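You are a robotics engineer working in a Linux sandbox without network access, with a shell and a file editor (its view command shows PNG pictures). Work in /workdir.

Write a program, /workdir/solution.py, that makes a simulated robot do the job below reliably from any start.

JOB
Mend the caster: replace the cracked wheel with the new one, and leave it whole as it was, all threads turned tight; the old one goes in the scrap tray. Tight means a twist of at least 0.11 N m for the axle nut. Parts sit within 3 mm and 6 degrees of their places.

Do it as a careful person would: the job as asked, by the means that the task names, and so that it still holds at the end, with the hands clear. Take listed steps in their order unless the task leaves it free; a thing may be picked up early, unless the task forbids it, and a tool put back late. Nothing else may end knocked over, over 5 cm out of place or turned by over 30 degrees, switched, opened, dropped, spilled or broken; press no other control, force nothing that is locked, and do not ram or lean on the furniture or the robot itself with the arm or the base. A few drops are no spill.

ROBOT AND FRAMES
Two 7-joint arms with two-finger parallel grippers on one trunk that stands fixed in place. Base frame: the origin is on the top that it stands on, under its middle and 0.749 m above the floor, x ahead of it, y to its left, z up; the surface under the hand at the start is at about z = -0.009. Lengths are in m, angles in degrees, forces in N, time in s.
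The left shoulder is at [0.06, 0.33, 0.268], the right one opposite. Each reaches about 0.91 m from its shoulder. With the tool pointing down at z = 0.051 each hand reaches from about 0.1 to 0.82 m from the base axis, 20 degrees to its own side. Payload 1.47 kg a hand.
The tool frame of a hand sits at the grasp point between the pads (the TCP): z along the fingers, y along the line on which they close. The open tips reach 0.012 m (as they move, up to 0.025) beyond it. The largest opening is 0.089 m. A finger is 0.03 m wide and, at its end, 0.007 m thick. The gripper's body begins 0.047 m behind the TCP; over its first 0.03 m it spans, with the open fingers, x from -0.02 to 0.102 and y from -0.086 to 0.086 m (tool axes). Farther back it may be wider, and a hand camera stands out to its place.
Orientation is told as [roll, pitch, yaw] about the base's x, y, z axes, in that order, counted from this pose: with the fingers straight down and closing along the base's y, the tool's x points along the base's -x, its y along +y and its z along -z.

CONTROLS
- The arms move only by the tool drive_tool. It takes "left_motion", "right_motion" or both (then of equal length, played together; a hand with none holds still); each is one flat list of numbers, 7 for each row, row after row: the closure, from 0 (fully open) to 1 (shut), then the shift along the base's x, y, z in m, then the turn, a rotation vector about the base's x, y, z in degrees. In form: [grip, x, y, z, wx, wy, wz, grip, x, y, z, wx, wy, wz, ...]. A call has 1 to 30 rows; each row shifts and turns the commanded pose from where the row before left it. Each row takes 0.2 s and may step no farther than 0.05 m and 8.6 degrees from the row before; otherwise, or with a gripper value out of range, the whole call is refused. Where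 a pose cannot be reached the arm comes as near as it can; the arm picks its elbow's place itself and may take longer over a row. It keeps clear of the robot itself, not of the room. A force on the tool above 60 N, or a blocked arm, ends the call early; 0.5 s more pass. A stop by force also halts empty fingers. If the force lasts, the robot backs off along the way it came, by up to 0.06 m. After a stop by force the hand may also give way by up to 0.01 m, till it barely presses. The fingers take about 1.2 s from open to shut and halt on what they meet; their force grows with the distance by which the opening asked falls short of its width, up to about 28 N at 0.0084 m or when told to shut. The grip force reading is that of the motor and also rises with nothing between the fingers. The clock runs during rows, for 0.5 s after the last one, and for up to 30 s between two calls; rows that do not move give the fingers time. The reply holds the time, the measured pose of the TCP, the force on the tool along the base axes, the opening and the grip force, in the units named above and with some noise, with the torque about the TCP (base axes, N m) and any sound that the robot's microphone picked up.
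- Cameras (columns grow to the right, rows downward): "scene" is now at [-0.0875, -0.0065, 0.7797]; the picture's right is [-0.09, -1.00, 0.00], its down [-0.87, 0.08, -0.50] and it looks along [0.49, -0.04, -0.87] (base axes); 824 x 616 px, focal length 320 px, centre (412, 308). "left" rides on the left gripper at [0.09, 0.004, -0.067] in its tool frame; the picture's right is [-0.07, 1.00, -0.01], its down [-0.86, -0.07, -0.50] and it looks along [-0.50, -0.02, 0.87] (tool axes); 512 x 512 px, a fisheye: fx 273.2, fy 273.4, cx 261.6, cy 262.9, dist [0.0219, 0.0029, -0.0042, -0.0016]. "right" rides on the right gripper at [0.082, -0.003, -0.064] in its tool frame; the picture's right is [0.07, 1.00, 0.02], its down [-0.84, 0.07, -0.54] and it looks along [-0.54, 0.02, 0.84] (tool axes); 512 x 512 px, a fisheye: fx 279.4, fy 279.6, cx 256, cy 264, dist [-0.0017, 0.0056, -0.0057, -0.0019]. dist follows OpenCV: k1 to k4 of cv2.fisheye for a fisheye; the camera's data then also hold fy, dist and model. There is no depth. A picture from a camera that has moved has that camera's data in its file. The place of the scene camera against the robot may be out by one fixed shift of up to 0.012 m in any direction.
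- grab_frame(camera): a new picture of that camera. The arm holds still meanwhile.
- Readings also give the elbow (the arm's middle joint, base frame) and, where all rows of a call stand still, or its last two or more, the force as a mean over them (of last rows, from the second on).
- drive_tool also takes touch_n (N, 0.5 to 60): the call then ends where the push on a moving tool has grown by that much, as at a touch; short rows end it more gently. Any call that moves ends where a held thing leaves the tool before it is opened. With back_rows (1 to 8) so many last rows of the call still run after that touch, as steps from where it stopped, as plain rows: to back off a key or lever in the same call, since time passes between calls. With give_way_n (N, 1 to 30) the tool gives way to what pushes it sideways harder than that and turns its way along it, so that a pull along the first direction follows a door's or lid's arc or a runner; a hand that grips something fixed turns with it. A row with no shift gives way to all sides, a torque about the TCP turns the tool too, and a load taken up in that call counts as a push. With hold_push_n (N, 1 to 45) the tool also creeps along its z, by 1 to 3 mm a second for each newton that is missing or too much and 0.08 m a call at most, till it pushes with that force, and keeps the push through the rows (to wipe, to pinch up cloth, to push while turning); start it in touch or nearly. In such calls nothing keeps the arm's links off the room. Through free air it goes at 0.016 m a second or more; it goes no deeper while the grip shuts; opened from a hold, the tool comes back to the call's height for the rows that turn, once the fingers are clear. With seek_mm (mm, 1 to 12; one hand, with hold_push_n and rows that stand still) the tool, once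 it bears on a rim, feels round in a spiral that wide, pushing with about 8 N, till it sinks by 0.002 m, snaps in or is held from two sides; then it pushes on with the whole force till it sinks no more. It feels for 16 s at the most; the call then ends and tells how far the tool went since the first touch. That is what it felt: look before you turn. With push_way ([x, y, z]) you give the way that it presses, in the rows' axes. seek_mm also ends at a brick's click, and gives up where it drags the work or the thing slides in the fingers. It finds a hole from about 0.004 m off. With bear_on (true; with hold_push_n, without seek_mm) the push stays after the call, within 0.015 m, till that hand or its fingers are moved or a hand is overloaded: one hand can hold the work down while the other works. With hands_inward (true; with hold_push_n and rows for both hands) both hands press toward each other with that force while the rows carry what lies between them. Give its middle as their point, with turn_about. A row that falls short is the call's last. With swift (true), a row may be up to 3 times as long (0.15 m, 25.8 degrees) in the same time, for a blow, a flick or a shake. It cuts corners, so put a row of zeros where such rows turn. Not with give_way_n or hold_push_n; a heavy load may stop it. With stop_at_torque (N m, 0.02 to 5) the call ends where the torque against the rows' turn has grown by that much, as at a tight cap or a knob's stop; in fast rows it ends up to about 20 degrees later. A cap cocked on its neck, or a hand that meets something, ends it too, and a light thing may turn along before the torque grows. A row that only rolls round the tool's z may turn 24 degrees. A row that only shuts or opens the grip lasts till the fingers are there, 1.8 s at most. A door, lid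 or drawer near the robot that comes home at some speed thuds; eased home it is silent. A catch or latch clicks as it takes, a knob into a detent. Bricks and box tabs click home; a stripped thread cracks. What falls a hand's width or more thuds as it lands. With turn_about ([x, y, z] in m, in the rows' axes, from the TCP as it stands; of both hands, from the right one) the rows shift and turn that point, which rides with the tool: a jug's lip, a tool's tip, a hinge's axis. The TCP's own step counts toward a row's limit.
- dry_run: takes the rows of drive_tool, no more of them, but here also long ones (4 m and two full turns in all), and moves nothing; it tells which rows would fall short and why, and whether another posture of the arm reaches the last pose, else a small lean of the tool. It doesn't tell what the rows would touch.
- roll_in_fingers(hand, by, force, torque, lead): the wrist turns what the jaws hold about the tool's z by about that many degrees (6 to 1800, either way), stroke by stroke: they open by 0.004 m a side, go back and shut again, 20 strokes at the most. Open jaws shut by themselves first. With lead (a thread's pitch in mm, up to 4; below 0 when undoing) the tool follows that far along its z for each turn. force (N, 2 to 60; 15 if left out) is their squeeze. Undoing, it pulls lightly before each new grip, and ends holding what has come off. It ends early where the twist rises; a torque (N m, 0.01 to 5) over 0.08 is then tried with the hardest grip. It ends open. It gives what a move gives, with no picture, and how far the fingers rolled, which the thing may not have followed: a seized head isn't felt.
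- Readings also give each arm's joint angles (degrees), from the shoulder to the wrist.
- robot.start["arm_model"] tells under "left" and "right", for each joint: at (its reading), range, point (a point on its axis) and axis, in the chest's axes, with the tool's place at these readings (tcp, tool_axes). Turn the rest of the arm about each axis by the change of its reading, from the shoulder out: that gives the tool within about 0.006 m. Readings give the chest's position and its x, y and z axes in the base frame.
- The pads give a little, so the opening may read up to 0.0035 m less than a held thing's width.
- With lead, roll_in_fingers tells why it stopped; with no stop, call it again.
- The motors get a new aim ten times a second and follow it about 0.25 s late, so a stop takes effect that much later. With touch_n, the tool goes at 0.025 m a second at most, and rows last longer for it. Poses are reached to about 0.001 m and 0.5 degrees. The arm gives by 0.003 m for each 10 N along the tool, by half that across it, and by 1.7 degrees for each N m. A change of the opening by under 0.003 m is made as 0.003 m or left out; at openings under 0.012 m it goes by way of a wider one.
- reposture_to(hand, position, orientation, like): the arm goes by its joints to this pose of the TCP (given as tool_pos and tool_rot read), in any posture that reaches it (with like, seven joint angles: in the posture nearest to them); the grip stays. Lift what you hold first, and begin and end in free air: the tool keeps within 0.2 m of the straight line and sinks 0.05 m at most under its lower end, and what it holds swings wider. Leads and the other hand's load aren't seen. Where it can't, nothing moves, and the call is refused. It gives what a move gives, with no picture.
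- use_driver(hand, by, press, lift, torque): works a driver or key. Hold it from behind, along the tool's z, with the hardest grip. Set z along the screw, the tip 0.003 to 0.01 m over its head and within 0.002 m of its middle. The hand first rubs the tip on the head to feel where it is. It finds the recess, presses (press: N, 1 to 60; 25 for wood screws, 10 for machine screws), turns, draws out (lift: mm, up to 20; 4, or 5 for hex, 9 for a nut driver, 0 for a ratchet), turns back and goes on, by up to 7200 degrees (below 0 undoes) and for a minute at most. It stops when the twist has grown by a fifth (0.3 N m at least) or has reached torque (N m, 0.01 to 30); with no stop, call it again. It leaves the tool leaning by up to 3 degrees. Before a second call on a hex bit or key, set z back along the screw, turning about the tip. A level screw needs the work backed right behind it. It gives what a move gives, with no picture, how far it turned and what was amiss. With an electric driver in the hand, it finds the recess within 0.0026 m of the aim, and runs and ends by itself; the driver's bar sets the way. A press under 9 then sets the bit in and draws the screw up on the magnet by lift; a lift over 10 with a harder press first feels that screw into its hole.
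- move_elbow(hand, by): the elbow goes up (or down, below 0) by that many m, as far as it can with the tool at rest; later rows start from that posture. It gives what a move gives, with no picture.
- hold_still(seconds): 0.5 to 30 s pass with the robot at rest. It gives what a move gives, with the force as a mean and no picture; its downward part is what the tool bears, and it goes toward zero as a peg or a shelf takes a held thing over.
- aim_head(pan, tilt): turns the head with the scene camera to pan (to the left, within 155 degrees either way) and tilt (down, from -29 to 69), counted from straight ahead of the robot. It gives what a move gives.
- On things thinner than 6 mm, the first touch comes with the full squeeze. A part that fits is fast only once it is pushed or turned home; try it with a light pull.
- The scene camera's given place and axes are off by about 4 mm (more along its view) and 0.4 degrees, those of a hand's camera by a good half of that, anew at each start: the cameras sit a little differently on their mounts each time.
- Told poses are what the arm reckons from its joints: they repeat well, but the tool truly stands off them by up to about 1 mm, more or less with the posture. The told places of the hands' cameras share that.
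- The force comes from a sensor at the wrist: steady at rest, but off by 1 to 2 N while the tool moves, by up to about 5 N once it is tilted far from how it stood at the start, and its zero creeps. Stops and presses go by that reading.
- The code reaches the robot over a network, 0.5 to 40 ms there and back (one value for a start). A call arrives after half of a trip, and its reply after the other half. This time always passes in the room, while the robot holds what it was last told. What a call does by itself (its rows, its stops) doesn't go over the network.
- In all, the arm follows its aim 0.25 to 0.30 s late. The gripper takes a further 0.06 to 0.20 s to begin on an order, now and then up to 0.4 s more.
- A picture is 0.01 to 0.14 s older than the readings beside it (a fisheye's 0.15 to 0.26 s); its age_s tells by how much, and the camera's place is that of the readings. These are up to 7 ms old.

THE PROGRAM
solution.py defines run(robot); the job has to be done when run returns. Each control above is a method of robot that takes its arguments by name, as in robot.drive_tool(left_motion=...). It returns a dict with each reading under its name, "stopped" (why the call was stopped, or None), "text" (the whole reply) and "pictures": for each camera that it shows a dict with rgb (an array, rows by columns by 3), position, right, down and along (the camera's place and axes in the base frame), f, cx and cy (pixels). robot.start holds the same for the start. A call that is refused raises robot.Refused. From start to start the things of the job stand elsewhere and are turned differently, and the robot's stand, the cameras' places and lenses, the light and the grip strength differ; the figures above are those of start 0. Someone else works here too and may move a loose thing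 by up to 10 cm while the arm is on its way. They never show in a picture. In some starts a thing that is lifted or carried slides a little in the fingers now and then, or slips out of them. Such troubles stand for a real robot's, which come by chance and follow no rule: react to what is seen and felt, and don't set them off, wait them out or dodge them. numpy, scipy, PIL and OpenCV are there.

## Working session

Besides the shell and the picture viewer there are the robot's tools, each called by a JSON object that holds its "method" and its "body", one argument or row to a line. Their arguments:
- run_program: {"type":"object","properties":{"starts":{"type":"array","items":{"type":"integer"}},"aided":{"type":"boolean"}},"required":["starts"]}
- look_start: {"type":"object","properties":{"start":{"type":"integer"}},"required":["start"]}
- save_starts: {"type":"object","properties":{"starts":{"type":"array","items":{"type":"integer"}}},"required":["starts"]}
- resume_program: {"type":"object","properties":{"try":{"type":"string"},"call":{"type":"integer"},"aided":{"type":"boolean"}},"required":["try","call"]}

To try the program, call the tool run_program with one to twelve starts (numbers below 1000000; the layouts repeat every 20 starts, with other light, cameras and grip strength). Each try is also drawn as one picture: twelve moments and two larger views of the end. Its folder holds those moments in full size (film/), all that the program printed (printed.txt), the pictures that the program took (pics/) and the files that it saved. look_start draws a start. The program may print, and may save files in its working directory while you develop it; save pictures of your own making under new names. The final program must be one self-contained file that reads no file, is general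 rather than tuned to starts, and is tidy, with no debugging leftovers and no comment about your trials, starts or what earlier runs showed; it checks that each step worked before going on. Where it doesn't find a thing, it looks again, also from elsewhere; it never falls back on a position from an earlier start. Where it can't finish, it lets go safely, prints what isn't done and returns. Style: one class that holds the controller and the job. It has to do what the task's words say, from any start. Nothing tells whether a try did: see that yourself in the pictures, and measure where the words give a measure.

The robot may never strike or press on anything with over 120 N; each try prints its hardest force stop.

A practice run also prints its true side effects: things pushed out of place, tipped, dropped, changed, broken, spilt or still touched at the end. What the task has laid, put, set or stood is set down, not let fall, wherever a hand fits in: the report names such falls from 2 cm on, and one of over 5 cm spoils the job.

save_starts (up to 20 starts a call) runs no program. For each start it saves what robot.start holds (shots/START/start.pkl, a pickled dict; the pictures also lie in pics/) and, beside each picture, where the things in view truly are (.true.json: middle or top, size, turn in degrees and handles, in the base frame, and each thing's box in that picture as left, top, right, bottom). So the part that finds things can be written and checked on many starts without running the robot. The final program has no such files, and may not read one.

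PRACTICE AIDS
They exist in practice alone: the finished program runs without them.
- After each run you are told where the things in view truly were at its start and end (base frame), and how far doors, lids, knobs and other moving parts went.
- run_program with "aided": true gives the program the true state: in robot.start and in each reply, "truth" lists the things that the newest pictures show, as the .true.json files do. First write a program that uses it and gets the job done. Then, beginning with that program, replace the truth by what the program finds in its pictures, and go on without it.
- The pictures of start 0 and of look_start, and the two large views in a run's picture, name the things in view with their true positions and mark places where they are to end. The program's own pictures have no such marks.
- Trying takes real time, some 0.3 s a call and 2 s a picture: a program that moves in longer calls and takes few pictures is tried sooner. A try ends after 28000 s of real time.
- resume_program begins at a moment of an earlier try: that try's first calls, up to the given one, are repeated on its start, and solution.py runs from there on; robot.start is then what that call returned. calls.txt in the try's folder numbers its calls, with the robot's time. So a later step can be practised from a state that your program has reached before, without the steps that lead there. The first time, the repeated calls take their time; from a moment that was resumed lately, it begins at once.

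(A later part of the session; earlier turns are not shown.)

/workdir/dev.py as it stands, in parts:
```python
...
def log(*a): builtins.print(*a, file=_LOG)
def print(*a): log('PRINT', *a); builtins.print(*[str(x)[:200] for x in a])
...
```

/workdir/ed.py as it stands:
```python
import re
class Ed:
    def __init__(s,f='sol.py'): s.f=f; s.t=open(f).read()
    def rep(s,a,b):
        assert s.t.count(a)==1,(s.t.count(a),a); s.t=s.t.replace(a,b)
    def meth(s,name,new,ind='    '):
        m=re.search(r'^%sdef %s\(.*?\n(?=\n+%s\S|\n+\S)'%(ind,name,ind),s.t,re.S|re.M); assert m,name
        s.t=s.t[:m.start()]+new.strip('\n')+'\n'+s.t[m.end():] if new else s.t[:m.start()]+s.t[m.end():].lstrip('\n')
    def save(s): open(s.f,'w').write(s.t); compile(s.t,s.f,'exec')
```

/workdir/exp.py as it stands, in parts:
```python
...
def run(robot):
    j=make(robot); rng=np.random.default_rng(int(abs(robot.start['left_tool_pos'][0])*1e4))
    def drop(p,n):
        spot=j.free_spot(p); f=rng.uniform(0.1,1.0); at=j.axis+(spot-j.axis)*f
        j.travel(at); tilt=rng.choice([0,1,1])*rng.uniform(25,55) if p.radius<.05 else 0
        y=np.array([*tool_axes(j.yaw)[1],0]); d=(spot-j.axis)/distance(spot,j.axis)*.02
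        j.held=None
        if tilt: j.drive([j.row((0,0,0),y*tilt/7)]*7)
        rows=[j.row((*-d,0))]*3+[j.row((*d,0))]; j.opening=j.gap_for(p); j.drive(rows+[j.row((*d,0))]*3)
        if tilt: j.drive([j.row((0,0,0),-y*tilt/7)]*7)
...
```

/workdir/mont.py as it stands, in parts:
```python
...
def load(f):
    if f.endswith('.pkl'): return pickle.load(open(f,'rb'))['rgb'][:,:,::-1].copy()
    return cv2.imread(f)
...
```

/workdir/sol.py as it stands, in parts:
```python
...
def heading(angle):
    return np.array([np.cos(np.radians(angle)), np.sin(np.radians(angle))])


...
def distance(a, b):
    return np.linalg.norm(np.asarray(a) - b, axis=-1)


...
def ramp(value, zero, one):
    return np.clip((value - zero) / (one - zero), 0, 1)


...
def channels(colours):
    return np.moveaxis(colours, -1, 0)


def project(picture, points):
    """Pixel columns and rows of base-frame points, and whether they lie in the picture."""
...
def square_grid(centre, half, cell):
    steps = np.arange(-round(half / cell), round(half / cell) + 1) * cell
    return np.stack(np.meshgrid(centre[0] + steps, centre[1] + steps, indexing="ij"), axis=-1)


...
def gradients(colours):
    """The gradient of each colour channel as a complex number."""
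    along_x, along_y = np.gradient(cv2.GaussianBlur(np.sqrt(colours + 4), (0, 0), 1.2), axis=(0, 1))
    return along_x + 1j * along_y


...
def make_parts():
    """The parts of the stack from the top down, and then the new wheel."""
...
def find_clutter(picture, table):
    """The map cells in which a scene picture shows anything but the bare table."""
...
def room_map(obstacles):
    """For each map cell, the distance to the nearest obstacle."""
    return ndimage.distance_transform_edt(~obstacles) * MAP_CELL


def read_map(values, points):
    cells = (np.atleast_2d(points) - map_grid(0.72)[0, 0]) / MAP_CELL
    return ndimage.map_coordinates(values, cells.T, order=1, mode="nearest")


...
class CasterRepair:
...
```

View /workdir/v/a.png

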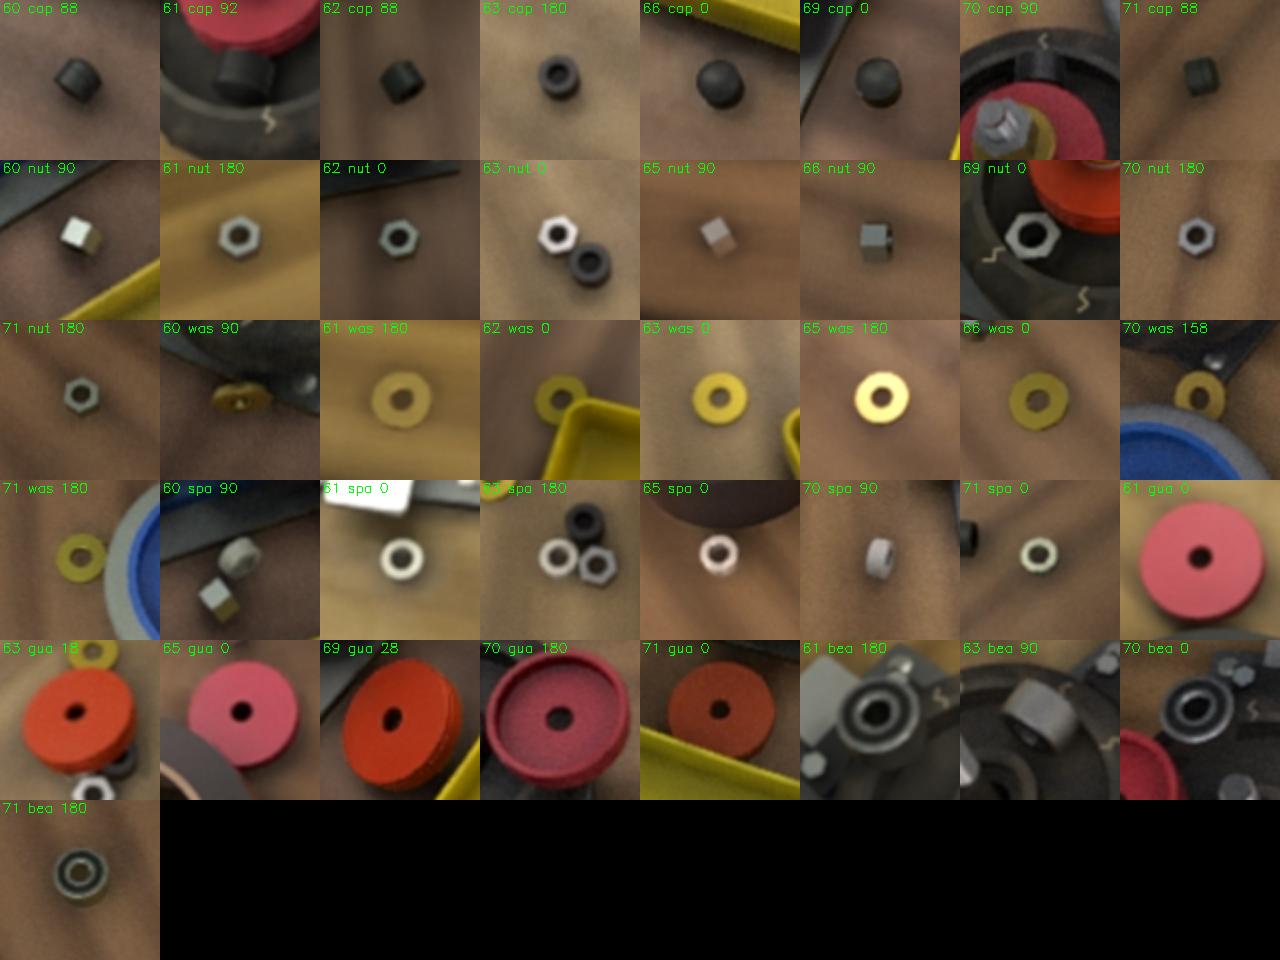

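```bash
cd /workdir && cat > pf.py <<'EOF'
from sol import *

def unit(vectors):
    return vectors / np.maximum(np.linalg.norm(vectors, axis=-1, keepdims=True), 1e-9)

class View:
    """A picture, made ready to tell how well a part would fit it in any pose."""

    def __init__(self, picture, part, size):
        self.picture, self.part, self.size = picture, part, size
        colours = cv2.resize(picture["rgb"], None, fx=2, fy=2, interpolation=cv2.INTER_CUBIC).astype(np.float32)
        slopes = gradients(colours)
        self.edges = (slopes ** 2).sum(-1) / ((abs(slopes) ** 2).sum(-1) + SOFT)
        self.tint = part.colour(*channels(cv2.blur(colours, (5, 5))))

    def pixels(self, points):
        cols, rows, seen = project(self.picture, points)
        return (2 * rows + 1 + 1j * (2 * cols + 1)) * seen

    def along(self, line):
        pixels = self.pixels(line)
        steps, middles = np.diff(pixels), (pixels[:, 1:] + pixels[:, :-1]) / 2
        fits = -(self.edges[middles.real.astype(int), middles.imag.astype(int)] * np.conj(steps) ** 2).real
        return np.maximum((fits / (abs(steps) + 1e-6)).sum(1) / (abs(steps).sum(1) + 1e-6), 0.03)

    def score(self, centres, axes):
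        part = self.part
        sight = unit(self.picture["position"] - centres)
        facing = (axes * sight).sum(-1)
        front = axes * np.sign(facing)[:, None]
        across = unit(np.cross(front, sight))
        frame = np.stack([across, np.cross(across, front), front], 1) * self.size
        ring = lambda r, z, a, b, n: np.column_stack([r * heading(np.linspace(a, b, n)).T, np.full(n, z)])
        half = part.height / 2
        h = half if part.radius < .05 else .007
        far, near = ring(part.radius, -h, 0, 180, 9), ring(part.radius, h, 180, 360, 9)
        outline = np.vstack([far, np.linspace(far[-1], near[0], 4)[1:-1], near, np.linspace(near[-1], far[0], 4)[1:]])
        total = np.log(self.along(centres[:, None] + outline @ frame))
        radii = [r for r in part.circles[max(part.circles)] if r < .9 * part.radius]
        for r in radii:
            total += W * abs(facing) * np.log(self.along(centres[:, None] + ring(r, half, 0, 360, 13) @ frame))
        spots = self.pixels(centres[:, None] + np.vstack([ring(.72*part.radius, 0, 0, 180, 4), ring(.72*part.radius, half*.6, 210, 330, 3)]) @ frame)
        tint = self.tint[spots.real.astype(int), spots.imag.astype(int)].mean(1)
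        return np.exp(total / (1 + W * abs(facing) * len(radii))) * ramp(tint, 0, .6)
SOFT=.03; W=1
def find_pose(pictures, part, size, centre, reach, table, N=150000):
    views = [View(p, part, size) for p in pictures]
    random = np.random.default_rng(0)
    eye = pictures[0]["position"]
    low = table + min(part.radius, part.height / 2) * size - .002
    centres = np.column_stack([centre + random.uniform(-reach, reach, (N, 2)), low + 0.09 * random.random(N) ** 3])
    axes = unit(random.normal(size=(N, 3)) + [0, 0, 9] * random.integers(0, 2, (N, 1)))
    scores = views[0].score(centres, axes)
    for keep, spread in zip((1500, 500, 150, 50, 20, 8, 4, 2), .7 ** np.arange(8)):
        best = np.argsort(-scores)[:keep]
        shape = (keep, int(300 / keep ** .35), 3)
        noise = random.normal(size=(3, *shape)) * spread * np.linspace(0, 1.5, shape[1])[:, None]
        centres = centres[best, None] + .0015 * noise[0] + .025 * noise[1, ..., :1] * unit(eye - centres[best, None])
        axes = unit(axes[best, None] + .3 * noise[2])
        scores = np.prod([v.score(centres.reshape(-1, 3), axes.reshape(-1, 3)) for v in views], 0).reshape(shape[:2]) * (centres[..., 2] > low)
        pick = np.arange(keep), scores.argmax(1)
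        centres, axes, scores = centres[pick], axes[pick], scores[pick]
    b = scores.argmax()
    return centres[b], axes[b], scores[b] ** (1 / len(views))
EOF
cat > t3.py <<'EOF'
import os; os.environ['OMP_NUM_THREADS']='1'
from pf import *; import glob,pickle,time; from multiprocessing import Pool
def one(f):
    d=pickle.load(open(f,'rb')); c=np.array(d['t']['centre']); part=[p for p in make_parts() if p.name==d['part']][0]; t=time.time()
    o='%s %s t%3d z%2d'%(f[14:16],d['part'][:3],d['t']['tilt'],1000*(c[2]-d['table']))
    for pics,cen,reach,N in ((d['pics'][:2],d['aim'],.12,150000),(d['pics'][2:],c[:2],.015,20000)):
        q,n,s=find_pose(pics,part,d['size'],cen,reach,d['table'],N)
        oth=any(distance(q[:2],x)<.02 for x in d['others'])
        o+=' | e%3d dz%3d t%2d s%.2f%s'%(1000*distance(q[:2],c[:2]),1000*(q[2]-c[2]),np.degrees(np.arccos(abs(n[2]))),s,'o' if oth else ' ')
    return o
if __name__=='__main__':
    t=time.time()
    for o in Pool(os.cpu_count()).map(one,sorted(glob.glob('runs/018_*/drop*.pkl'),key=lambda f:f[-5]+f)): print(o)
    print(time.time()-t,os.cpu_count())
EOF
python3 t3.py
```

```text
60 cap t 88 z 8 | e  0 dz  0 t87 s0.77  | e  0 dz -1 t85 s0.82 
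61 cap t 92 z68 | e  3 dz -5 t34 s0.65  | e  4 dz -7 t77 s0.64 
62 cap t 88 z 9 | e  0 dz -3 t84 s0.86  | e  1 dz -3 t82 s0.82 
63 cap t180 z 7 | e  0 dz  1 t 1 s0.92  | e  0 dz  0 t 3 s0.92 
66 cap t  0 z 7 | e  2 dz  0 t 2 s0.87  | e  2 dz  0 t 3 s0.88 
69 cap t  0 z 6 | e  1 dz  0 t 4 s0.94  | e  1 dz  0 t 3 s0.92 
70 cap t 90 z66 | e111 dz-37 t60 s0.54  | e  7 dz 29 t65 s0.55 
71 cap t 88 z 8 | e  2 dz -2 t79 s0.73  | e  2 dz -2 t87 s0.80 
60 nut t 90 z 7 | e 59 dz 22 t61 s0.61  | e  2 dz  7 t71 s0.65 
61 nut t180 z 5 | e  2 dz  0 t26 s0.91  | e  2 dz -1 t25 s0.91 
62 nut t  0 z 5 | e  1 dz  0 t26 s0.93  | e  1 dz  0 t22 s0.92 
63 nut t  0 z 4 | e  0 dz  5 t30 s0.91  | e  1 dz  4 t26 s0.93 
65 nut t 90 z 7 | e  2 dz  0 t81 s0.59  | e  2 dz -2 t83 s0.60 
66 nut t 90 z 7 | e  4 dz  6 t82 s0.62  | e  4 dz -3 t68 s0.60 
69 nut t  0 z63 | e  1 dz  2 t15 s0.78  | e  1 dz  2 t 4 s0.82 
70 nut t180 z 5 | e  0 dz  1 t 8 s0.88  | e  1 dz  3 t17 s0.89 
71 nut t180 z 4 | e  3 dz  0 t29 s0.89  | e  1 dz  0 t 3 s0.88 
60 was t 90 z12 | e 98 dz -1 t84 s0.66  | e  1 dz  0 t88 s0.67 
61 was t180 z 1 | e  0 dz -1 t 8 s0.87  | e  0 dz -1 t10 s0.87 
62 was t  0 z 1 | e  0 dz -1 t 9 s0.81  | e  0 dz -1 t 5 s0.81 
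63 was t  0 z 1 | e  0 dz  1 t 2 s0.96  | e  0 dz  0 t 1 s0.96 
65 was t180 z 1 | e  1 dz -1 t 3 s0.97  | e  1 dz -1 t 2 s0.98 
66 was t  0 z 1 | e  1 dz  2 t13 s0.91  | e  1 dz  1 t11 s0.87 
70 was t158 z 6 | e  0 dz  3 t27 s0.79  | e  0 dz  1 t28 s0.82 
71 was t180 z 1 | e  0 dz  0 t 7 s0.90  | e  0 dz  0 t 1 s0.83 
60 spa t 90 z 7 | e  0 dz  2 t87 s0.74o | e  1 dz  0 t87 s0.79 
61 spa t  0 z 4 | e  1 dz -2 t13 s0.96  | e  1 dz -1 t23 s0.97 
63 spa t180 z 4 | e  1 dz  2 t26 s0.95  | e  0 dz  1 t25 s0.96o
65 spa t  0 z 3 | e  2 dz -1 t 1 s0.96  | e  2 dz -1 t 5 s0.94 
70 spa t 90 z 8 | e  1 dz  4 t81 s0.82  | e  1 dz  3 t85 s0.79 
71 spa t  0 z 3 | e  2 dz  0 t24 s0.95  | e  3 dz  0 t27 s0.96 
61 gua t  0 z 5 | e  0 dz -1 t 3 s0.87  | e  0 dz -1 t 3 s0.85 
63 gua t 18 z13 | e  0 dz  0 t18 s0.91o | e  0 dz  1 t21 s0.90o
65 gua t  0 z 5 | e  3 dz -1 t 8 s0.76  | e  3 dz -1 t 4 s0.81 
69 gua t 28 z17 | e  2 dz  2 t28 s0.93o | e  2 dz  1 t30 s0.92o
70 gua t180 z74 | e  3 dz -5 t25 s0.86  | e  3 dz -4 t31 s0.87 
71 gua t  0 z 5 | e  4 dz -1 t 3 s0.77  | e  3 dz -1 t 1 s0.81 
61 bea t180 z78 | e  1 dz -5 t 4 s0.83  | e  0 dz -4 t 3 s0.87 
63 bea t 90 z70 | e 84 dz-27 t87 s0.59  | e  3 dz  2 t65 s0.66 
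70 bea t  0 z76 | e  1 dz  0 t 1 s0.84  | e  0 dz  1 t 1 s0.84 
71 bea t180 z 7 | e  1 dz -1 t 3 s0.85  | e  3 dz  0 t17 s0.89 
61 cra t  4 z19 | e  0 dz -1 t 8 s0.63  | e  0 dz  0 t 6 s0.63 
66 cra t  7 z22 | e  4 dz  5 t 7 s0.62  | e  4 dz  5 t 6 s0.63 
71 cra t157 z40 | e  0 dz  0 t20 s0.66  | e  1 dz  0 t23 s0.65 
60 new t 12 z27 | e  0 dz  3 t13 s0.71  | e  0 dz  3 t14 s0.75 
61 new t 83 z96 | e 56 dz-60 t64 s0.19o | e 16 dz-19 t73 s0.32 
62 new t 15 z29 | e  0 dz  2 t11 s0.72  | e  0 dz  0 t13 s0.72 
63 new t 43 z50 | e  2 dz  4 t41 s0.79  | e  2 dz  4 t40 s0.75 
66 new t163 z32 | e  4 dz  3 t14 s0.75  | e  4 dz  5 t13 s0.77 
69 new t155 z42 | e  3 dz  3 t23 s0.77  | e  3 dz  3 t22 s0.74 
70 new t180 z14 | e  1 dz  5 t 4 s0.79  | e  0 dz  5 t 4 s0.80 
71 new t  0 z14 | e  1 dz  1 t 2 s0.85  | e  2 dz  0 t 3 s0.86 
59.90996503829956 2
```

```bash
cd /workdir && python3 - <<'EOF'
from ed import Ed
e=Ed('pf.py')
e.rep('''        across = unit(np.cross(front, sight))
''','''        across = unit(np.cross(front, sight))
        if part.name == "nut":
            level = unit(np.cross([0, 0, 1], front))
            other = np.cross(front, level)
            angle = np.round(np.arctan2((across * other).sum(-1), (across * level).sum(-1)) * 3 / np.pi) * np.pi / 3
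            across = level * np.cos(angle)[:, None] + other * np.sin(angle)[:, None]
''')
e.rep('''        outline = np.vstack([far,''','''        if part.name == "nut":
            sub = lambda p: np.vstack([np.linspace(a, b, 3)[:-1] for a, b in zip(p, p[1:])] + [p[-1:]])
            far, near = sub(ring(.01, -h, 0, 180, 4)), sub(ring(.01, h, 180, 360, 4))
        outline = np.vstack([far,''')
e.rep("def find_pose(pictures, part, size, centre, reach, table, N=150000):","def find_pose(pictures, part, size, centre, reach, table, N=150000, avoid=()):")
e.rep('''    scores = views[0].score(centres, axes)
''','''    free = lambda c: np.all([distance(c[..., :2], a) > .02 for a in avoid], 0)
    scores = views[0].score(centres, axes) * free(centres)
''')
e.rep("* (centres[..., 2] > low)","* (centres[..., 2] > low) * free(centres)")
e.save()
EOF
cat > t3.py <<'EOF'
import os,sys; os.environ['OMP_NUM_THREADS']='1'
from pf import *; import pf,glob,pickle,time; from multiprocessing import Pool
def one(f):
    d=pickle.load(open(f,'rb')); c=np.array(d['t']['centre']); part=[p for p in make_parts() if p.name==d['part']][0]; t=time.time()
    o='%s %s t%3d z%2d'%(f[14:16],d['part'][:3],d['t']['tilt'],1000*(c[2]-d['table']))
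    av=[x for x in d['others'] if distance(x,c[:2])>.022]+[d['axis']]
    for soft in (.03,.1):
        pf.SOFT=soft
        q,n,s=find_pose(d['pics'][:2],part,d['size'],d['aim'],.12,d['table'],avoid=av)
        o+=' | e%3d dz%3d t%2d s%.2f'%(1000*distance(q[:2],c[:2]),1000*(q[2]-c[2]),np.degrees(np.arccos(abs(n[2]))),s)
        q,n,s=find_pose(d['pics'][:2],part,d['size'],d['aim'],.12,d['table'],avoid=av+[c[:2]])
        o+=' F%.2f z%2d'%(s,1000*(q[2]-d['table']))
    return o
if __name__=='__main__':
    t=time.time()
    for o in Pool(os.cpu_count()).map(one,sorted(glob.glob('runs/018_*/drop[0-35].pkl'),key=lambda f:f[-5]+f)): print(o)
    print(time.time()-t,os.cpu_count())
EOF
python3 t3.py
```

```text
60 cap t 88 z 8 | e  0 dz  0 t87 s0.77 F0.46 z33 | e  0 dz -1 t81 s0.63 F0.40 z36
61 cap t 92 z68 | e  3 dz -4 t34 s0.67 F0.60 z23 | e  1 dz  0 t43 s0.50 F0.48 z23
62 cap t 88 z 9 | e  0 dz -3 t84 s0.86 F0.47 z47 | e  0 dz -3 t80 s0.75 F0.39 z51
63 cap t180 z 7 | e  0 dz  1 t 1 s0.92 F0.60 z24 | e  0 dz  1 t 2 s0.82 F0.53 z 7
66 cap t  0 z 7 | e  2 dz  0 t 2 s0.87 F0.54 z 7 | e  2 dz  0 t 2 s0.78 F0.48 z 8
69 cap t  0 z 6 | e  1 dz  0 t 4 s0.95 F0.62 z25 | e  1 dz  0 t 4 s0.88 F0.55 z36
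70 cap t 90 z66 | e111 dz-37 t67 s0.56 F0.54 z14 | e 84 dz-17 t83 s0.44 F0.44 z60
71 cap t 88 z 8 | e  2 dz -2 t79 s0.73 F0.51 z57 | e  2 dz -2 t87 s0.67 F0.44 z52
60 nut t 90 z 7 | e 59 dz 22 t11 s0.61 F0.63 z27 | e  4 dz  8 t72 s0.57 F0.54 z29
61 nut t180 z 5 | e  1 dz -2 t 5 s0.90 F0.58 z13 | e  0 dz -1 t 1 s0.82 F0.49 z45
62 nut t  0 z 5 | e  0 dz -1 t 3 s0.93 F0.66 z24 | e  0 dz  0 t 5 s0.88 F0.56 z25
63 nut t  0 z 4 | e  1 dz  3 t25 s0.94 F0.87 z11 | e  0 dz  4 t25 s0.89 F0.78 z10
65 nut t 90 z 7 | e  1 dz -1 t82 s0.60 F0.56 z47 | e 78 dz 40 t42 s0.48 F0.49 z57
66 nut t 90 z 7 | e  5 dz -3 t65 s0.65 F0.60 z69 | e 78 dz 66 t34 s0.50 F0.49 z68
69 nut t  0 z63 | e  2 dz  2 t 6 s0.77 F0.61 z27 | e  2 dz  1 t 6 s0.74 F0.53 z70
70 nut t180 z 5 | e  0 dz  1 t 3 s0.92 F0.53 z37 | e  0 dz  1 t 1 s0.84 F0.55 z62
71 nut t180 z 4 | e  1 dz  0 t 3 s0.91 F0.54 z60 | e  1 dz  0 t 3 s0.84 F0.46 z64
60 was t 90 z12 | e 98 dz -2 t84 s0.66 F0.66 z 5 | e102 dz -6 t84 s0.56 F0.56 z 4
61 was t180 z 1 | e  0 dz -1 t 7 s0.88 F0.69 z 5 | e  0 dz -1 t 7 s0.75 F0.58 z 2
62 was t  0 z 1 | e  0 dz  0 t18 s0.81 F0.73 z 3 | e  0 dz  0 t12 s0.73 F0.69 z 0
63 was t  0 z 1 | e  0 dz  1 t 5 s0.96 F0.68 z 9 | e  0 dz  1 t 4 s0.90 F0.60 z 8
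65 was t180 z 1 | e  1 dz -1 t 3 s0.97 F0.63 z 0 | e  1 dz -1 t 4 s0.95 F0.52 z 0
66 was t  0 z 1 | e  1 dz  1 t10 s0.91 F0.61 z77 | e  1 dz  2 t12 s0.81 F0.53 z65
70 was t158 z 6 | e  0 dz  3 t29 s0.79 F0.51 z40 | e  0 dz  2 t32 s0.75 F0.52 z10
71 was t180 z 1 | e  1 dz -1 t 6 s0.90 F0.71 z32 | e  1 dz -1 t 0 s0.80 F0.59 z 3
60 spa t 90 z 7 | e  0 dz  2 t88 s0.74 F0.62 z28 | e  0 dz -1 t84 s0.65 F0.60 z 8
61 spa t  0 z 4 | e  1 dz -2 t16 s0.97 F0.65 z22 | e  1 dz -1 t17 s0.94 F0.57 z23
63 spa t180 z 4 | e  0 dz  2 t26 s0.95 F0.88 z 8 | e  0 dz  2 t26 s0.91 F0.81 z 6
65 spa t  0 z 3 | e  2 dz -1 t 0 s0.96 F0.60 z51 | e  4 dz -1 t30 s0.93 F0.57 z44
70 spa t 90 z 8 | e  1 dz  4 t81 s0.82 F0.67 z29 | e  1 dz  4 t83 s0.72 F0.58 z29
71 spa t  0 z 3 | e  2 dz  0 t24 s0.95 F0.58 z50 | e  2 dz  0 t30 s0.92 F0.51 z52
61 bea t180 z78 | e  1 dz -5 t 1 s0.83 F0.63 z32 | e  1 dz -4 t 2 s0.75 F0.55 z31
63 bea t 90 z70 | e 83 dz-23 t86 s0.59 F0.60 z58 | e 84 dz-14 t89 s0.52 F0.51 z60
70 bea t  0 z76 | e  0 dz  0 t 4 s0.85 F0.55 z10 | e  1 dz  0 t 4 s0.78 F0.49 z39
71 bea t180 z 7 | e  0 dz -1 t 7 s0.84 F0.54 z16 | e  1 dz -1 t 3 s0.75 F0.43 z14
95.28518724441528 2
```

```bash
cd /workdir && tail -n 90 runs/018_start64/log.txt | grep -v "^  File\|^    [a-z]" | head -14 | cut -c1-330; grep -n -B8 -m1 "Traceback" runs/018_start66/log.txt | cut -c1-330 | tail -4;  grep -n -B4 -m1 "Traceback" runs/018_start65/log.txt | cut -c1-250; grep -n -B5 -m1 "Traceback" runs/018_start69/log.txt | cut -c1-250
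```

```text
      T axle cap [0.254, -0.057, 0.008] yaw 22.0 tilt 88 [-0.005, 0.021]
PRINT cap 51>88 d91 z8 r78
    #51 dry [0.0, 0.053, -0.118, -0.002, 0.0, 0.0, 240.0] left hand would fall short: row 1 (row 1: joint 1 at its end (1 is at the shoulder); short by 0.13 m and 239.0 degrees; another posture of the arm reaches the l
    #52 dry [0.0, 0.0, 0.0, 0.0, 0.0, 0.0, 240.0, 0.0, 0.053, -0.118, -0.002, 0.0, 0.0, 0.0] left hand would fall short: row 1, 2 (row 1: joint 1 at its end (1 is at the shoulder); short by 0.002 m and 239.0 degrees; another posture of the arm reaches t
    #53 dry [0.0, 0.053, -0.118, -0.002, 0.0, 0.0, 0.0, 0.0, 0.0, 0.0, 0.0, 0.0, 0.0, 240.0] left hand would fall short: row 1, 2 (row 1: joint 1 at its end (1 is at the shoulder); short by 0.13 m and 1.0 degrees; another posture of the arm reaches the 
    #54 dry [0.0, 0.053, -0.118, -0.002, 0.0, 0.0, 225.0] left hand would fall short: row 1 (row 1: joint 1 at its end (1 is at the shoulder); short by 0.13 m and 225.0 degrees; another posture of the arm reaches the l
    #55 dry [0.0, 0.0, 0.0, 0.0, 0.0, 0.0, 225.0, 0.0, 0.053, -0.118, -0.002, 0.0, 0.0, 0.0] left hand would fall short: row 1, 2 (row 1: joint 1 at its end (1 is at the shoulder); short by 0.002 m and 225.0 degrees; another posture of the arm reaches t
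    #56 dry [0.0, 0.053, -0.118, -0.002, 0.0, 0.0, 0.0, 0.0, 0.0, 0.0, 0.0, 0.0, 0.0, 225.0] left hand would fall short: row 1, 2 (row 1: joint 1 at its end (1 is at the shoulder); short by 0.13 m and 1.0 degrees; another posture of the arm reaches the 
    #57 dry [0.0, 0.053, -0.118, -0.002, 0.0, 0.0, 255.0] left hand would fall short: row 1 (row 1: joint 1 at its end (1 is at the shoulder); short by 0.13 m and 254.0 degrees; another posture of the arm reaches the l
    #58 dry [0.0, 0.0, 0.0, 0.0, 0.0, 0.0, 255.0, 0.0, 0.053, -0.118, -0.002, 0.0, 0.0, 0.0] left hand would fall short: row 1, 2 (row 1: joint 1 at its end (1 is at the shoulder); short by 0.002 m and 254.0 degrees; another posture of the arm reaches t
    #59 dry [0.0, 0.053, -0.118, -0.002, 0.0, 0.0, 0.0, 0.0, 0.0, 0.0, 0.0, 0.0, 0.0, 255.0] left hand would fall short: row 1, 2 (row 1: joint 1 at its end (1 is at the shoulder); short by 0.13 m and 1.0 degrees; another posture of the arm reaches the 
    #60 dry [0.0, 0.053, -0.118, -0.002, 0.0, 0.0, 210.0] left hand would fall short: row 1 (row 1: joint 1 at its end (1 is at the shoulder); short by 0.13 m and 210.0 degrees; another posture of the arm reaches the l
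    #61 dry [0.0, 0.0, 0.0, 0.0, 0.0, 0.0, 210.0, 0.0, 0.053, -0.118, -0.002, 0.0, 0.0, 0.0] left hand would fall short: row 1, 2 (row 1: joint 1 at its end (1 is at the shoulder); short by 0.002 m and 210.0 degrees; another posture of the arm reaches t
    #62 dry [0.0, 0.053, -0.118, -0.002, 0.0, 0.0, 0.0, 0.0, 0.0, 0.0, 0.0, 0.0, 0.0, 210.0] left hand would fall short: row 1, 2 (row 1: joint 1 at its end (1 is at the shoulder); short by 0.13 m and 1.0 degrees; another posture of the arm reaches the 
256-    #218 dry [0.0, 0.0, 0.0, 0.0, 0.0, 0.0, -15.0, 0.0, -0.128, -0.097, -0.0, 0.0, 0.0, 0.0] left hand would fall short: row 2 (row 2: the arm would meet the other arm; short by 0.078 m and 0.0 degrees; no clear posture reaches the last pose from here)
257-    #219 dry [0.0, -0.128, -0.097, -0.0, 0.0, 0.0, 0.0, 0.0, 0.0, 0.0, 0.0, 0.0, 0.0, -15.0] left hand would fall short: row 1, 2 (row 1: the arm would meet the other arm; short by 0.075 m and 0.0 degrees; no clear posture reaches the last pose from her
258-PRINT spacer the left arm does not reach [ 0.12 -0.23]
259:Traceback (most recent call last):
75-PRINT cap 40>43 d340 z4 r439
76-    #52 drive  t 79.0 [0.6443, -0.0313, 0.1613] [-1.8, -1.3, 33.3] F [-0.1, 0.1, -1.1] M [0.0, 0.03, -0.01] g 0.0883 stopped in row 23 (left hand): the force on the tool passed its limit at 79 N (the readings are from after the stop) ['stops so fa
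77-    #53 hold_  t 80.5 [0.6444, -0.0307, 0.1637] [-1.3, -0.9, 33.2] F [-0.1, 0.0, -0.2] M [0.0, -0.02, -0.01] g 0.0887  ['stops so far: 1, the hardest at 79 N']
78-PRINT cap a move was cut short (stopped in row 23 (left hand): the for
79:Traceback (most recent call last):
214-    #173 drive  t 414.4 [0.2211, -0.054, 0.1141] [0.0, -0.2, 113.5] F [-0.4, 0.0, -0.5] M [-0.02, -0.06, 0.0] g 0.0427  
215-    #174 drive {'touch_n': 3} t 416.1 [0.2213, -0.0535, 0.0969] [0.0, -0.1, 113.6] F [-0.2, -0.2, 0.3] M [0.01, -0.04, 0.0] g 0.0427  
216-    #175 drive  t 417.4 [0.2207, -0.0525, 0.0991] [-0.2, -0.4, 113.6] F [-3.0, 4.6, 8.3] M [0.1, -0.08, 0.02] g 0.0257 stopped in row 1 (left hand): the force on the tool passed its limit at 64 N (the readings are from after the stop) ['stops so 
217-    #176 hold_  t 418.9 [0.2207, -0.0525, 0.0991] [-0.2, -0.3, 113.6] F [-2.9, 4.5, 8.1] M [0.1, -0.06, 0.02] g 0.0257  ['stops so far: 1, the hardest at 64 N']
218-PRINT bearing a move was cut short (stopped in row 1 (left hand): the forc
219:Traceback (most recent call last):
```

```bash
cd /workdir && python3 - <<'EOF'
from ed import Ed
e=Ed()
e.rep('''FINGER_OUTLINE = np.array([(x, y) for x in (-0.015, 0.015) for y in (-0.045, -0.025, 0.025, 0.045)])
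''','''FINGER_OUTLINE = np.array([(x, y) for x in (-0.01, 0.022) for y in (-0.04, -0.02, 0.02, 0.04)])
LEANING_OUTLINE = np.array([(x, y) for x in (-0.06, -0.12, -0.2, -0.28) for y in (-0.06, 0, 0.06)])
UP = np.array([0.0, 0.0, 1.0])
''')
e.rep('''def tip_reach(gap):''','''def unit(vectors):
    return vectors / np.maximum(distance(vectors, 0), 1e-9)[..., None]


def tip_reach(gap):''')
e.rep('''    place: Optional[np.ndarray] = None  # where it was last seen or left, when off the axle
    perch: float = 0.0  # of its foot above the table there
''','''    hollow: tuple = ()  # radii of the edges that show only when it lies upside down
    place: Optional[np.ndarray] = None  # where it was last seen or left, when off the axle

    @property
    def is_wheel(self):
        return "wheel" in self.name

    def half_height(self, axes):
        """From its middle down to its lowest point, for any directions of its axis."""
        upright = np.minimum(abs(axes[..., 2]), 1)
        return upright * self.height / 2 + np.sqrt(1 - upright ** 2) * self.radius
''')
e.rep('''    bearing_circles = {0.0155: (0.0053, 0.0081, 0.0113, 0.0136)}
''','''    bearing_circles = {0.0155: (0.0053, 0.0081, 0.0113, 0.0136)}
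    cap_circles = {0.0156: (0.0096,), 0: (0.0096,)}
''')
e.rep("black, {0.0156: (0.0096,), 0: (0.0096,)}, 0.0035),","black, cap_circles, slack=0.0035, hollow=(0.005,)),")
e.rep("(0.0048, 0.0088)}, 0.016),","(0.0048, 0.0088)}, slack=0.016),")
e.rep("{0.0115: (0.005, 0.027)}),","{0.0115: (0.005, 0.027)}, hollow=(0.0235,)),")
e.rep("bearing_circles, 0.0085),","bearing_circles, slack=0.0085),")
e.rep('''def map_grid(cell):''','''def arc(radius, z, start, end, count):
    return np.column_stack([radius * heading(np.linspace(start, end, count)).T, np.full(count, z)])


def pose_judge(picture, part, size):
    """A function that tells how well the part fits the picture, from 0 to 1, for many middles and axes at once."""
    colours = cv2.resize(picture["rgb"], None, fx=2, fy=2, interpolation=cv2.INTER_CUBIC).astype(np.float32)
    edges, tint = edge_field(colours), part.colour(*channels(cv2.blur(colours, (5, 5))))
    hexagonal = part.name == "nut"
    radius, corners = (part.width / np.sqrt(3), 4) if hexagonal else (part.radius, 9)
    rim = min(part.height / 2, 0.008)
    far, near = arc(radius, -rim, 0, 180, corners), arc(radius, rim, 180, 360, corners)
    outline = [far, near, np.linspace(far[-1], near[0], 4), np.linspace(near[-1], far[0], 4)]
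    face_radii = [inner for inner in part.circles[part.height] if inner < 0.9 * part.radius]

    def pixels(points):
        cols, rows, seen = project(picture, points)
        return (2 * rows + 1 + 1j * (2 * cols + 1)) * seen

    def read(values, spots):
        return values[spots.real.astype(int), spots.imag.astype(int)]

    def log_fit(lines):
        spots = pixels(lines)
        steps = np.diff(spots) + 1e-6
        fits = -(read(edges, spots[:, 1:] - steps / 2) * np.conj(steps) ** 2).real / abs(steps)
        return np.log(np.maximum(fits.sum(1) / abs(steps).sum(1), 0.1))

    def judge(middles, axes, more_radii=()):
        sight = unit(picture["position"] - middles)
        facing = (axes * sight).sum(-1)
        front = axes * np.sign(facing)[:, None]
        across = unit(np.cross(front, sight))
        if hexagonal:
            level = unit(np.cross(UP, front))
            plane = np.stack([level, np.cross(front, level)])
            angle = np.degrees(np.arctan2(*(plane * across).sum(-1)[::-1]))
            across = (plane * heading(60 * np.round(angle / 60))[..., None]).sum(0)
        frames = np.stack([across, np.cross(across, front), front], 1) * size
        faces = [arc(inner, part.height / 2, 0, 360, 13) for inner in (*face_radii, *more_radii)]
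        weights = [np.full(len(axes), share) for share in (0.3, 0.3, 0.2, 0.2)] + [abs(facing)] * len(faces)
        weights[2:4] *= 1 - facing ** 4
        fits = [log_fit(middles[:, None] + line @ frames) for line in outline + faces]
        body = pixels(middles[:, None] + arc(0.72 * part.radius, 0.3 * rim, 0, 300, 6) @ frames)
        return np.exp(np.average(fits, 0, weights)) * ramp(read(tint, body).mean(1), 0, 0.6)

    return judge


def best_pose(judges, likelihood, middles, axes, eye):
    """Sifts guesses at a pose by the first picture, taken from eye, and improves the best by all the pictures."""
    random = np.random.default_rng(0)
    scores = judges[0](middles, axes) * likelihood(middles, axes)
    for stage, keep in enumerate((1500, 500, 150, 50, 20, 8, 4, 1)):
        best, count = np.argsort(-scores)[:keep], int(300 / keep ** 0.35)
        noise = random.normal(size=(3, keep, count, 3)) * np.linspace(0, 1.5 * 0.7 ** stage, count)[:, None]
        middles = middles[best, None] + 0.0015 * noise[0] + 0.025 * noise[1, ..., :1] * unit(eye - middles[best, None])
        poses = middles.reshape(-1, 3), unit(axes[best, None] + 0.3 * noise[2]).reshape(-1, 3)
        scores = np.prod([judge(*poses) for judge in judges], 0) ** (1 / len(judges)) * likelihood(*poses)
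        winners = scores.reshape(keep, count).argmax(1) + count * np.arange(keep)
        middles, axes, scores = poses[0][winners], poses[1][winners], scores[winners]
    return middles[0], axes[0], scores[0]


def map_grid(cell):''')
e.rep('''def circle_fits(colours, seen, radii):''','''def edge_field(colours):
    """Edges as complex numbers: 1 long where they are clear, and at twice the angle of the gradient."""
    slopes = gradients(colours)
    return (slopes ** 2).sum(-1) / ((abs(slopes) ** 2).sum(-1) + 0.03)


def circle_fits(colours, seen, radii):''')
e.rep('''    slopes = gradients(colours)
    edges = seen * (slopes ** 2).sum(-1) / ((abs(slopes) ** 2).sum(-1) + 0.03)
''','''    edges = seen * edge_field(colours)
''')
e.meth('search','''
    def find_pose(self, part, pictures, centre, reach):
        """The middle and axis with which a part best fits the pictures, within reach of the centre, and its score."""
        room = room_map(self.clutter)
        taken = [self.axis] + [other.place for other in self.parts
                               if other is not part and other.place is not None and not other.is_wheel]

        def likelihood(middles, axes):
            gap = middles[:, 2] - self.table - part.half_height(axes) * self.size
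            askew = axes[:, 2] * distance(axes[:, :2], 0)
            at_rest = np.exp(-(gap / 0.006) ** 2 - (askew / 0.25) ** 2) * (read_map(room, middles[:, :2]) > 0)
            vacant = np.all([distance(middles[:, :2], place) > 0.014 for place in taken], 0)
            return (0.78 + 0.22 * at_rest) * (gap > -0.008) * vacant

        random, count = np.random.default_rng(0), int(1.2e6 * reach)
        axes = unit(random.normal(size=(count, 3)) * random.choice([(1, 1, 0), (1, 1, 1), (1, 1, 50)], count))
        heights = self.table + part.half_height(axes) * self.size + 0.075 * random.random(count) ** 4
        middles = np.column_stack([centre + random.uniform(-reach, reach, (count, 2)), heights])
        judges = [pose_judge(picture, part, self.size) for picture in pictures]
        middle, axis, score = best_pose(judges, likelihood, middles, axes, pictures[0]["position"])
        axis = axis if axis[2] > 0 else -axis
        hollow = [judge(middle[None], axis[None], part.hollow) / (judge(middle[None], axis[None]) + 1e-6) for judge in judges]
        return middle, axis, score, np.mean(hollow)
''')
e.save()
EOF
cat > t3.py <<'EOF'
import os,sys; os.environ['OMP_NUM_THREADS']='1'
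from sol import *; import glob,pickle,time; from multiprocessing import Pool; from pl import lp
class R: start={'left_tool_pos':[0,0,0]}
def one(f):
    d=pickle.load(open(f,'rb')); c=np.array(d['t']['centre']); j=CasterRepair(R); j.table,j.size,j.axis=d['table'],d['size'],d['axis']
    j.clutter=find_clutter(lp(f[:17]+'pics/009_scene.png'),j.table)
    part=[p for p in j.parts if p.name==d['part']][0]
    o='%s %s t%3d z%2d'%(f[14:16],d['part'][:3],d['t']['tilt'],1000*(c[2]-d['table']))
    for p,x in zip(j.parts,d['others']):
        if distance(x,c[:2])>.022: p.place=x
    t=time.time()
    q,n,s,h=j.find_pose(part,d['pics'][:2],d['aim'],.13); t=time.time()-t
    o+=' e%3d dz%3d t%2d s%.2f'%(1000*distance(q[:2],c[:2]),1000*(q[2]-c[2]),np.degrees(np.arccos(abs(n[2]))),s)+(' h%.2f'%h if part.hollow else '')
    import dataclasses
    j.parts=j.parts+[dataclasses.replace(j.cap,place=c[:2]+x) for x in square_grid((0,0),part.radius,.012).reshape(-1,2)]
    q,n,s,h=j.find_pose(part,d['pics'][:2],d['aim'],.13)
    return o+' F%.2f z%2d'%(s,1000*(q[2]-d['table']))
if __name__=='__main__':
    t=time.time()
    for o in Pool(os.cpu_count()).map(one,sorted(glob.glob('runs/018_*/drop*.pkl'),key=lambda f:f[-5]+f)): print(o)
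    print(time.time()-t,os.cpu_count())
EOF
python3 t3.py
```

```text
60 cap t 88 z 8 e  0 dz  0 t86 s0.72 h0.97 F0.37 z 8
61 cap t 92 z68 e  4 dz -6 t42 s0.46 h0.35 F0.43 z16
62 cap t 88 z 9 e  1 dz -1 t87 s0.79 h0.95 F0.36 z 9
63 cap t180 z 7 e  0 dz  0 t 1 s0.92 h1.02 F0.44 z24
66 cap t  0 z 7 e  2 dz  0 t 2 s0.67 h0.31 F0.33 z10
69 cap t  0 z 6 e  1 dz  1 t 1 s0.94 h0.29 F0.40 z19
70 cap t 90 z66 e116 dz-47 t10 s0.40 h0.55 F0.41 z13
71 cap t 88 z 8 e  1 dz -1 t88 s0.76 h0.92 F0.33 z 5
60 nut t 90 z 7 e  1 dz  1 t 5 s0.60 F0.54 z29
61 nut t180 z 5 e  0 dz  0 t 0 s0.88 F0.50 z41
62 nut t  0 z 5 e  0 dz  0 t 1 s0.91 F0.55 z29
63 nut t  0 z 4 e  0 dz  2 t 3 s0.89 F0.48 z 5
65 nut t 90 z 7 e  2 dz -1 t86 s0.54 F0.44 z11
66 nut t 90 z 7 e  3 dz  5 t82 s0.53 F0.50 z 6
69 nut t  0 z63 e  0 dz  2 t20 s0.65 F0.50 z29
70 nut t180 z 5 e  0 dz  0 t 3 s0.89 F0.44 z34
71 nut t180 z 4 e  1 dz  0 t 2 s0.88 F0.47 z 3
60 was t 90 z12 e  0 dz  0 t89 s0.60 F0.36 z14
61 was t180 z 1 e  0 dz  0 t 0 s0.86 F0.40 z 8
62 was t  0 z 1 e  1 dz  0 t 1 s0.78 F0.33 z39
63 was t  0 z 1 e  0 dz  0 t 0 s0.96 F0.38 z12
65 was t180 z 1 e  1 dz  0 t 0 s0.96 F0.39 z11
66 was t  0 z 1 e  1 dz  0 t 1 s0.90 F0.31 z72
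70 was t158 z 6 e  0 dz  2 t21 s0.63 F0.29 z31
71 was t180 z 1 e  1 dz  0 t 0 s0.88 F0.37 z46
60 spa t 90 z 7 e  0 dz  1 t87 s0.74 F0.50 z30
61 spa t  0 z 4 e  1 dz -4 t16 s0.76 F0.49 z23
63 spa t180 z 4 e  0 dz  0 t 2 s0.90 F0.48 z30
65 spa t  0 z 3 e  2 dz  0 t 0 s0.95 F0.41 z 7
70 spa t 90 z 8 e  2 dz  1 t87 s0.74 F0.52 z29
71 spa t  0 z 3 e  0 dz  0 t 0 s0.86 F0.41 z67
61 gua t  0 z 5 e  0 dz  0 t 0 s0.86 h0.45 F0.10 z27
63 gua t 18 z13 e  1 dz -2 t 7 s0.81 h0.52 F0.09 z74
65 gua t  0 z 5 e  1 dz  0 t 1 s0.73 h0.49 F0.10 z79
69 gua t 28 z17 e  2 dz  1 t24 s0.73 h0.45 F0.19 z82
70 gua t180 z74 e  3 dz -5 t24 s0.67 h0.83 F0.23 z 6
71 gua t  0 z 5 e  3 dz  0 t 1 s0.75 h0.55 F0.14 z79
61 bea t180 z78 e  1 dz -4 t 4 s0.66 F0.45 z35
63 bea t 90 z70 e  4 dz  0 t73 s0.43 F0.40 z49
70 bea t  0 z76 e  0 dz  0 t 2 s0.67 F0.38 z21
71 bea t180 z 7 e  0 dz -1 t 2 s0.84 F0.33 z 7
61 cra t  4 z19 e  1 dz  0 t 5 s0.58 F0.23 z63
66 cra t  7 z22 e  3 dz -2 t 1 s0.55 F0.23 z101
71 cra t157 z40 e  0 dz  0 t21 s0.52 F0.22 z50
60 new t 12 z27 e  2 dz -8 t 2 s0.62 F0.13 z19
61 new t 83 z96 e 48 dz-20 t73 s0.16 F0.09 z69
62 new t 15 z29 e  0 dz  0 t12 s0.63 F0.20 z82
63 new t 43 z50 e  1 dz  2 t40 s0.62 F0.13 z23
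66 new t163 z32 e  4 dz  5 t14 s0.60 F0.31 z44
69 new t155 z42 e  3 dz  4 t23 s0.60 F0.14 z52
70 new t180 z14 e  1 dz  5 t 3 s0.77 F0.11 z57
71 new t  0 z14 e  1 dz  1 t 1 s0.83 F0.06 z21
84.1084897518158 2
```

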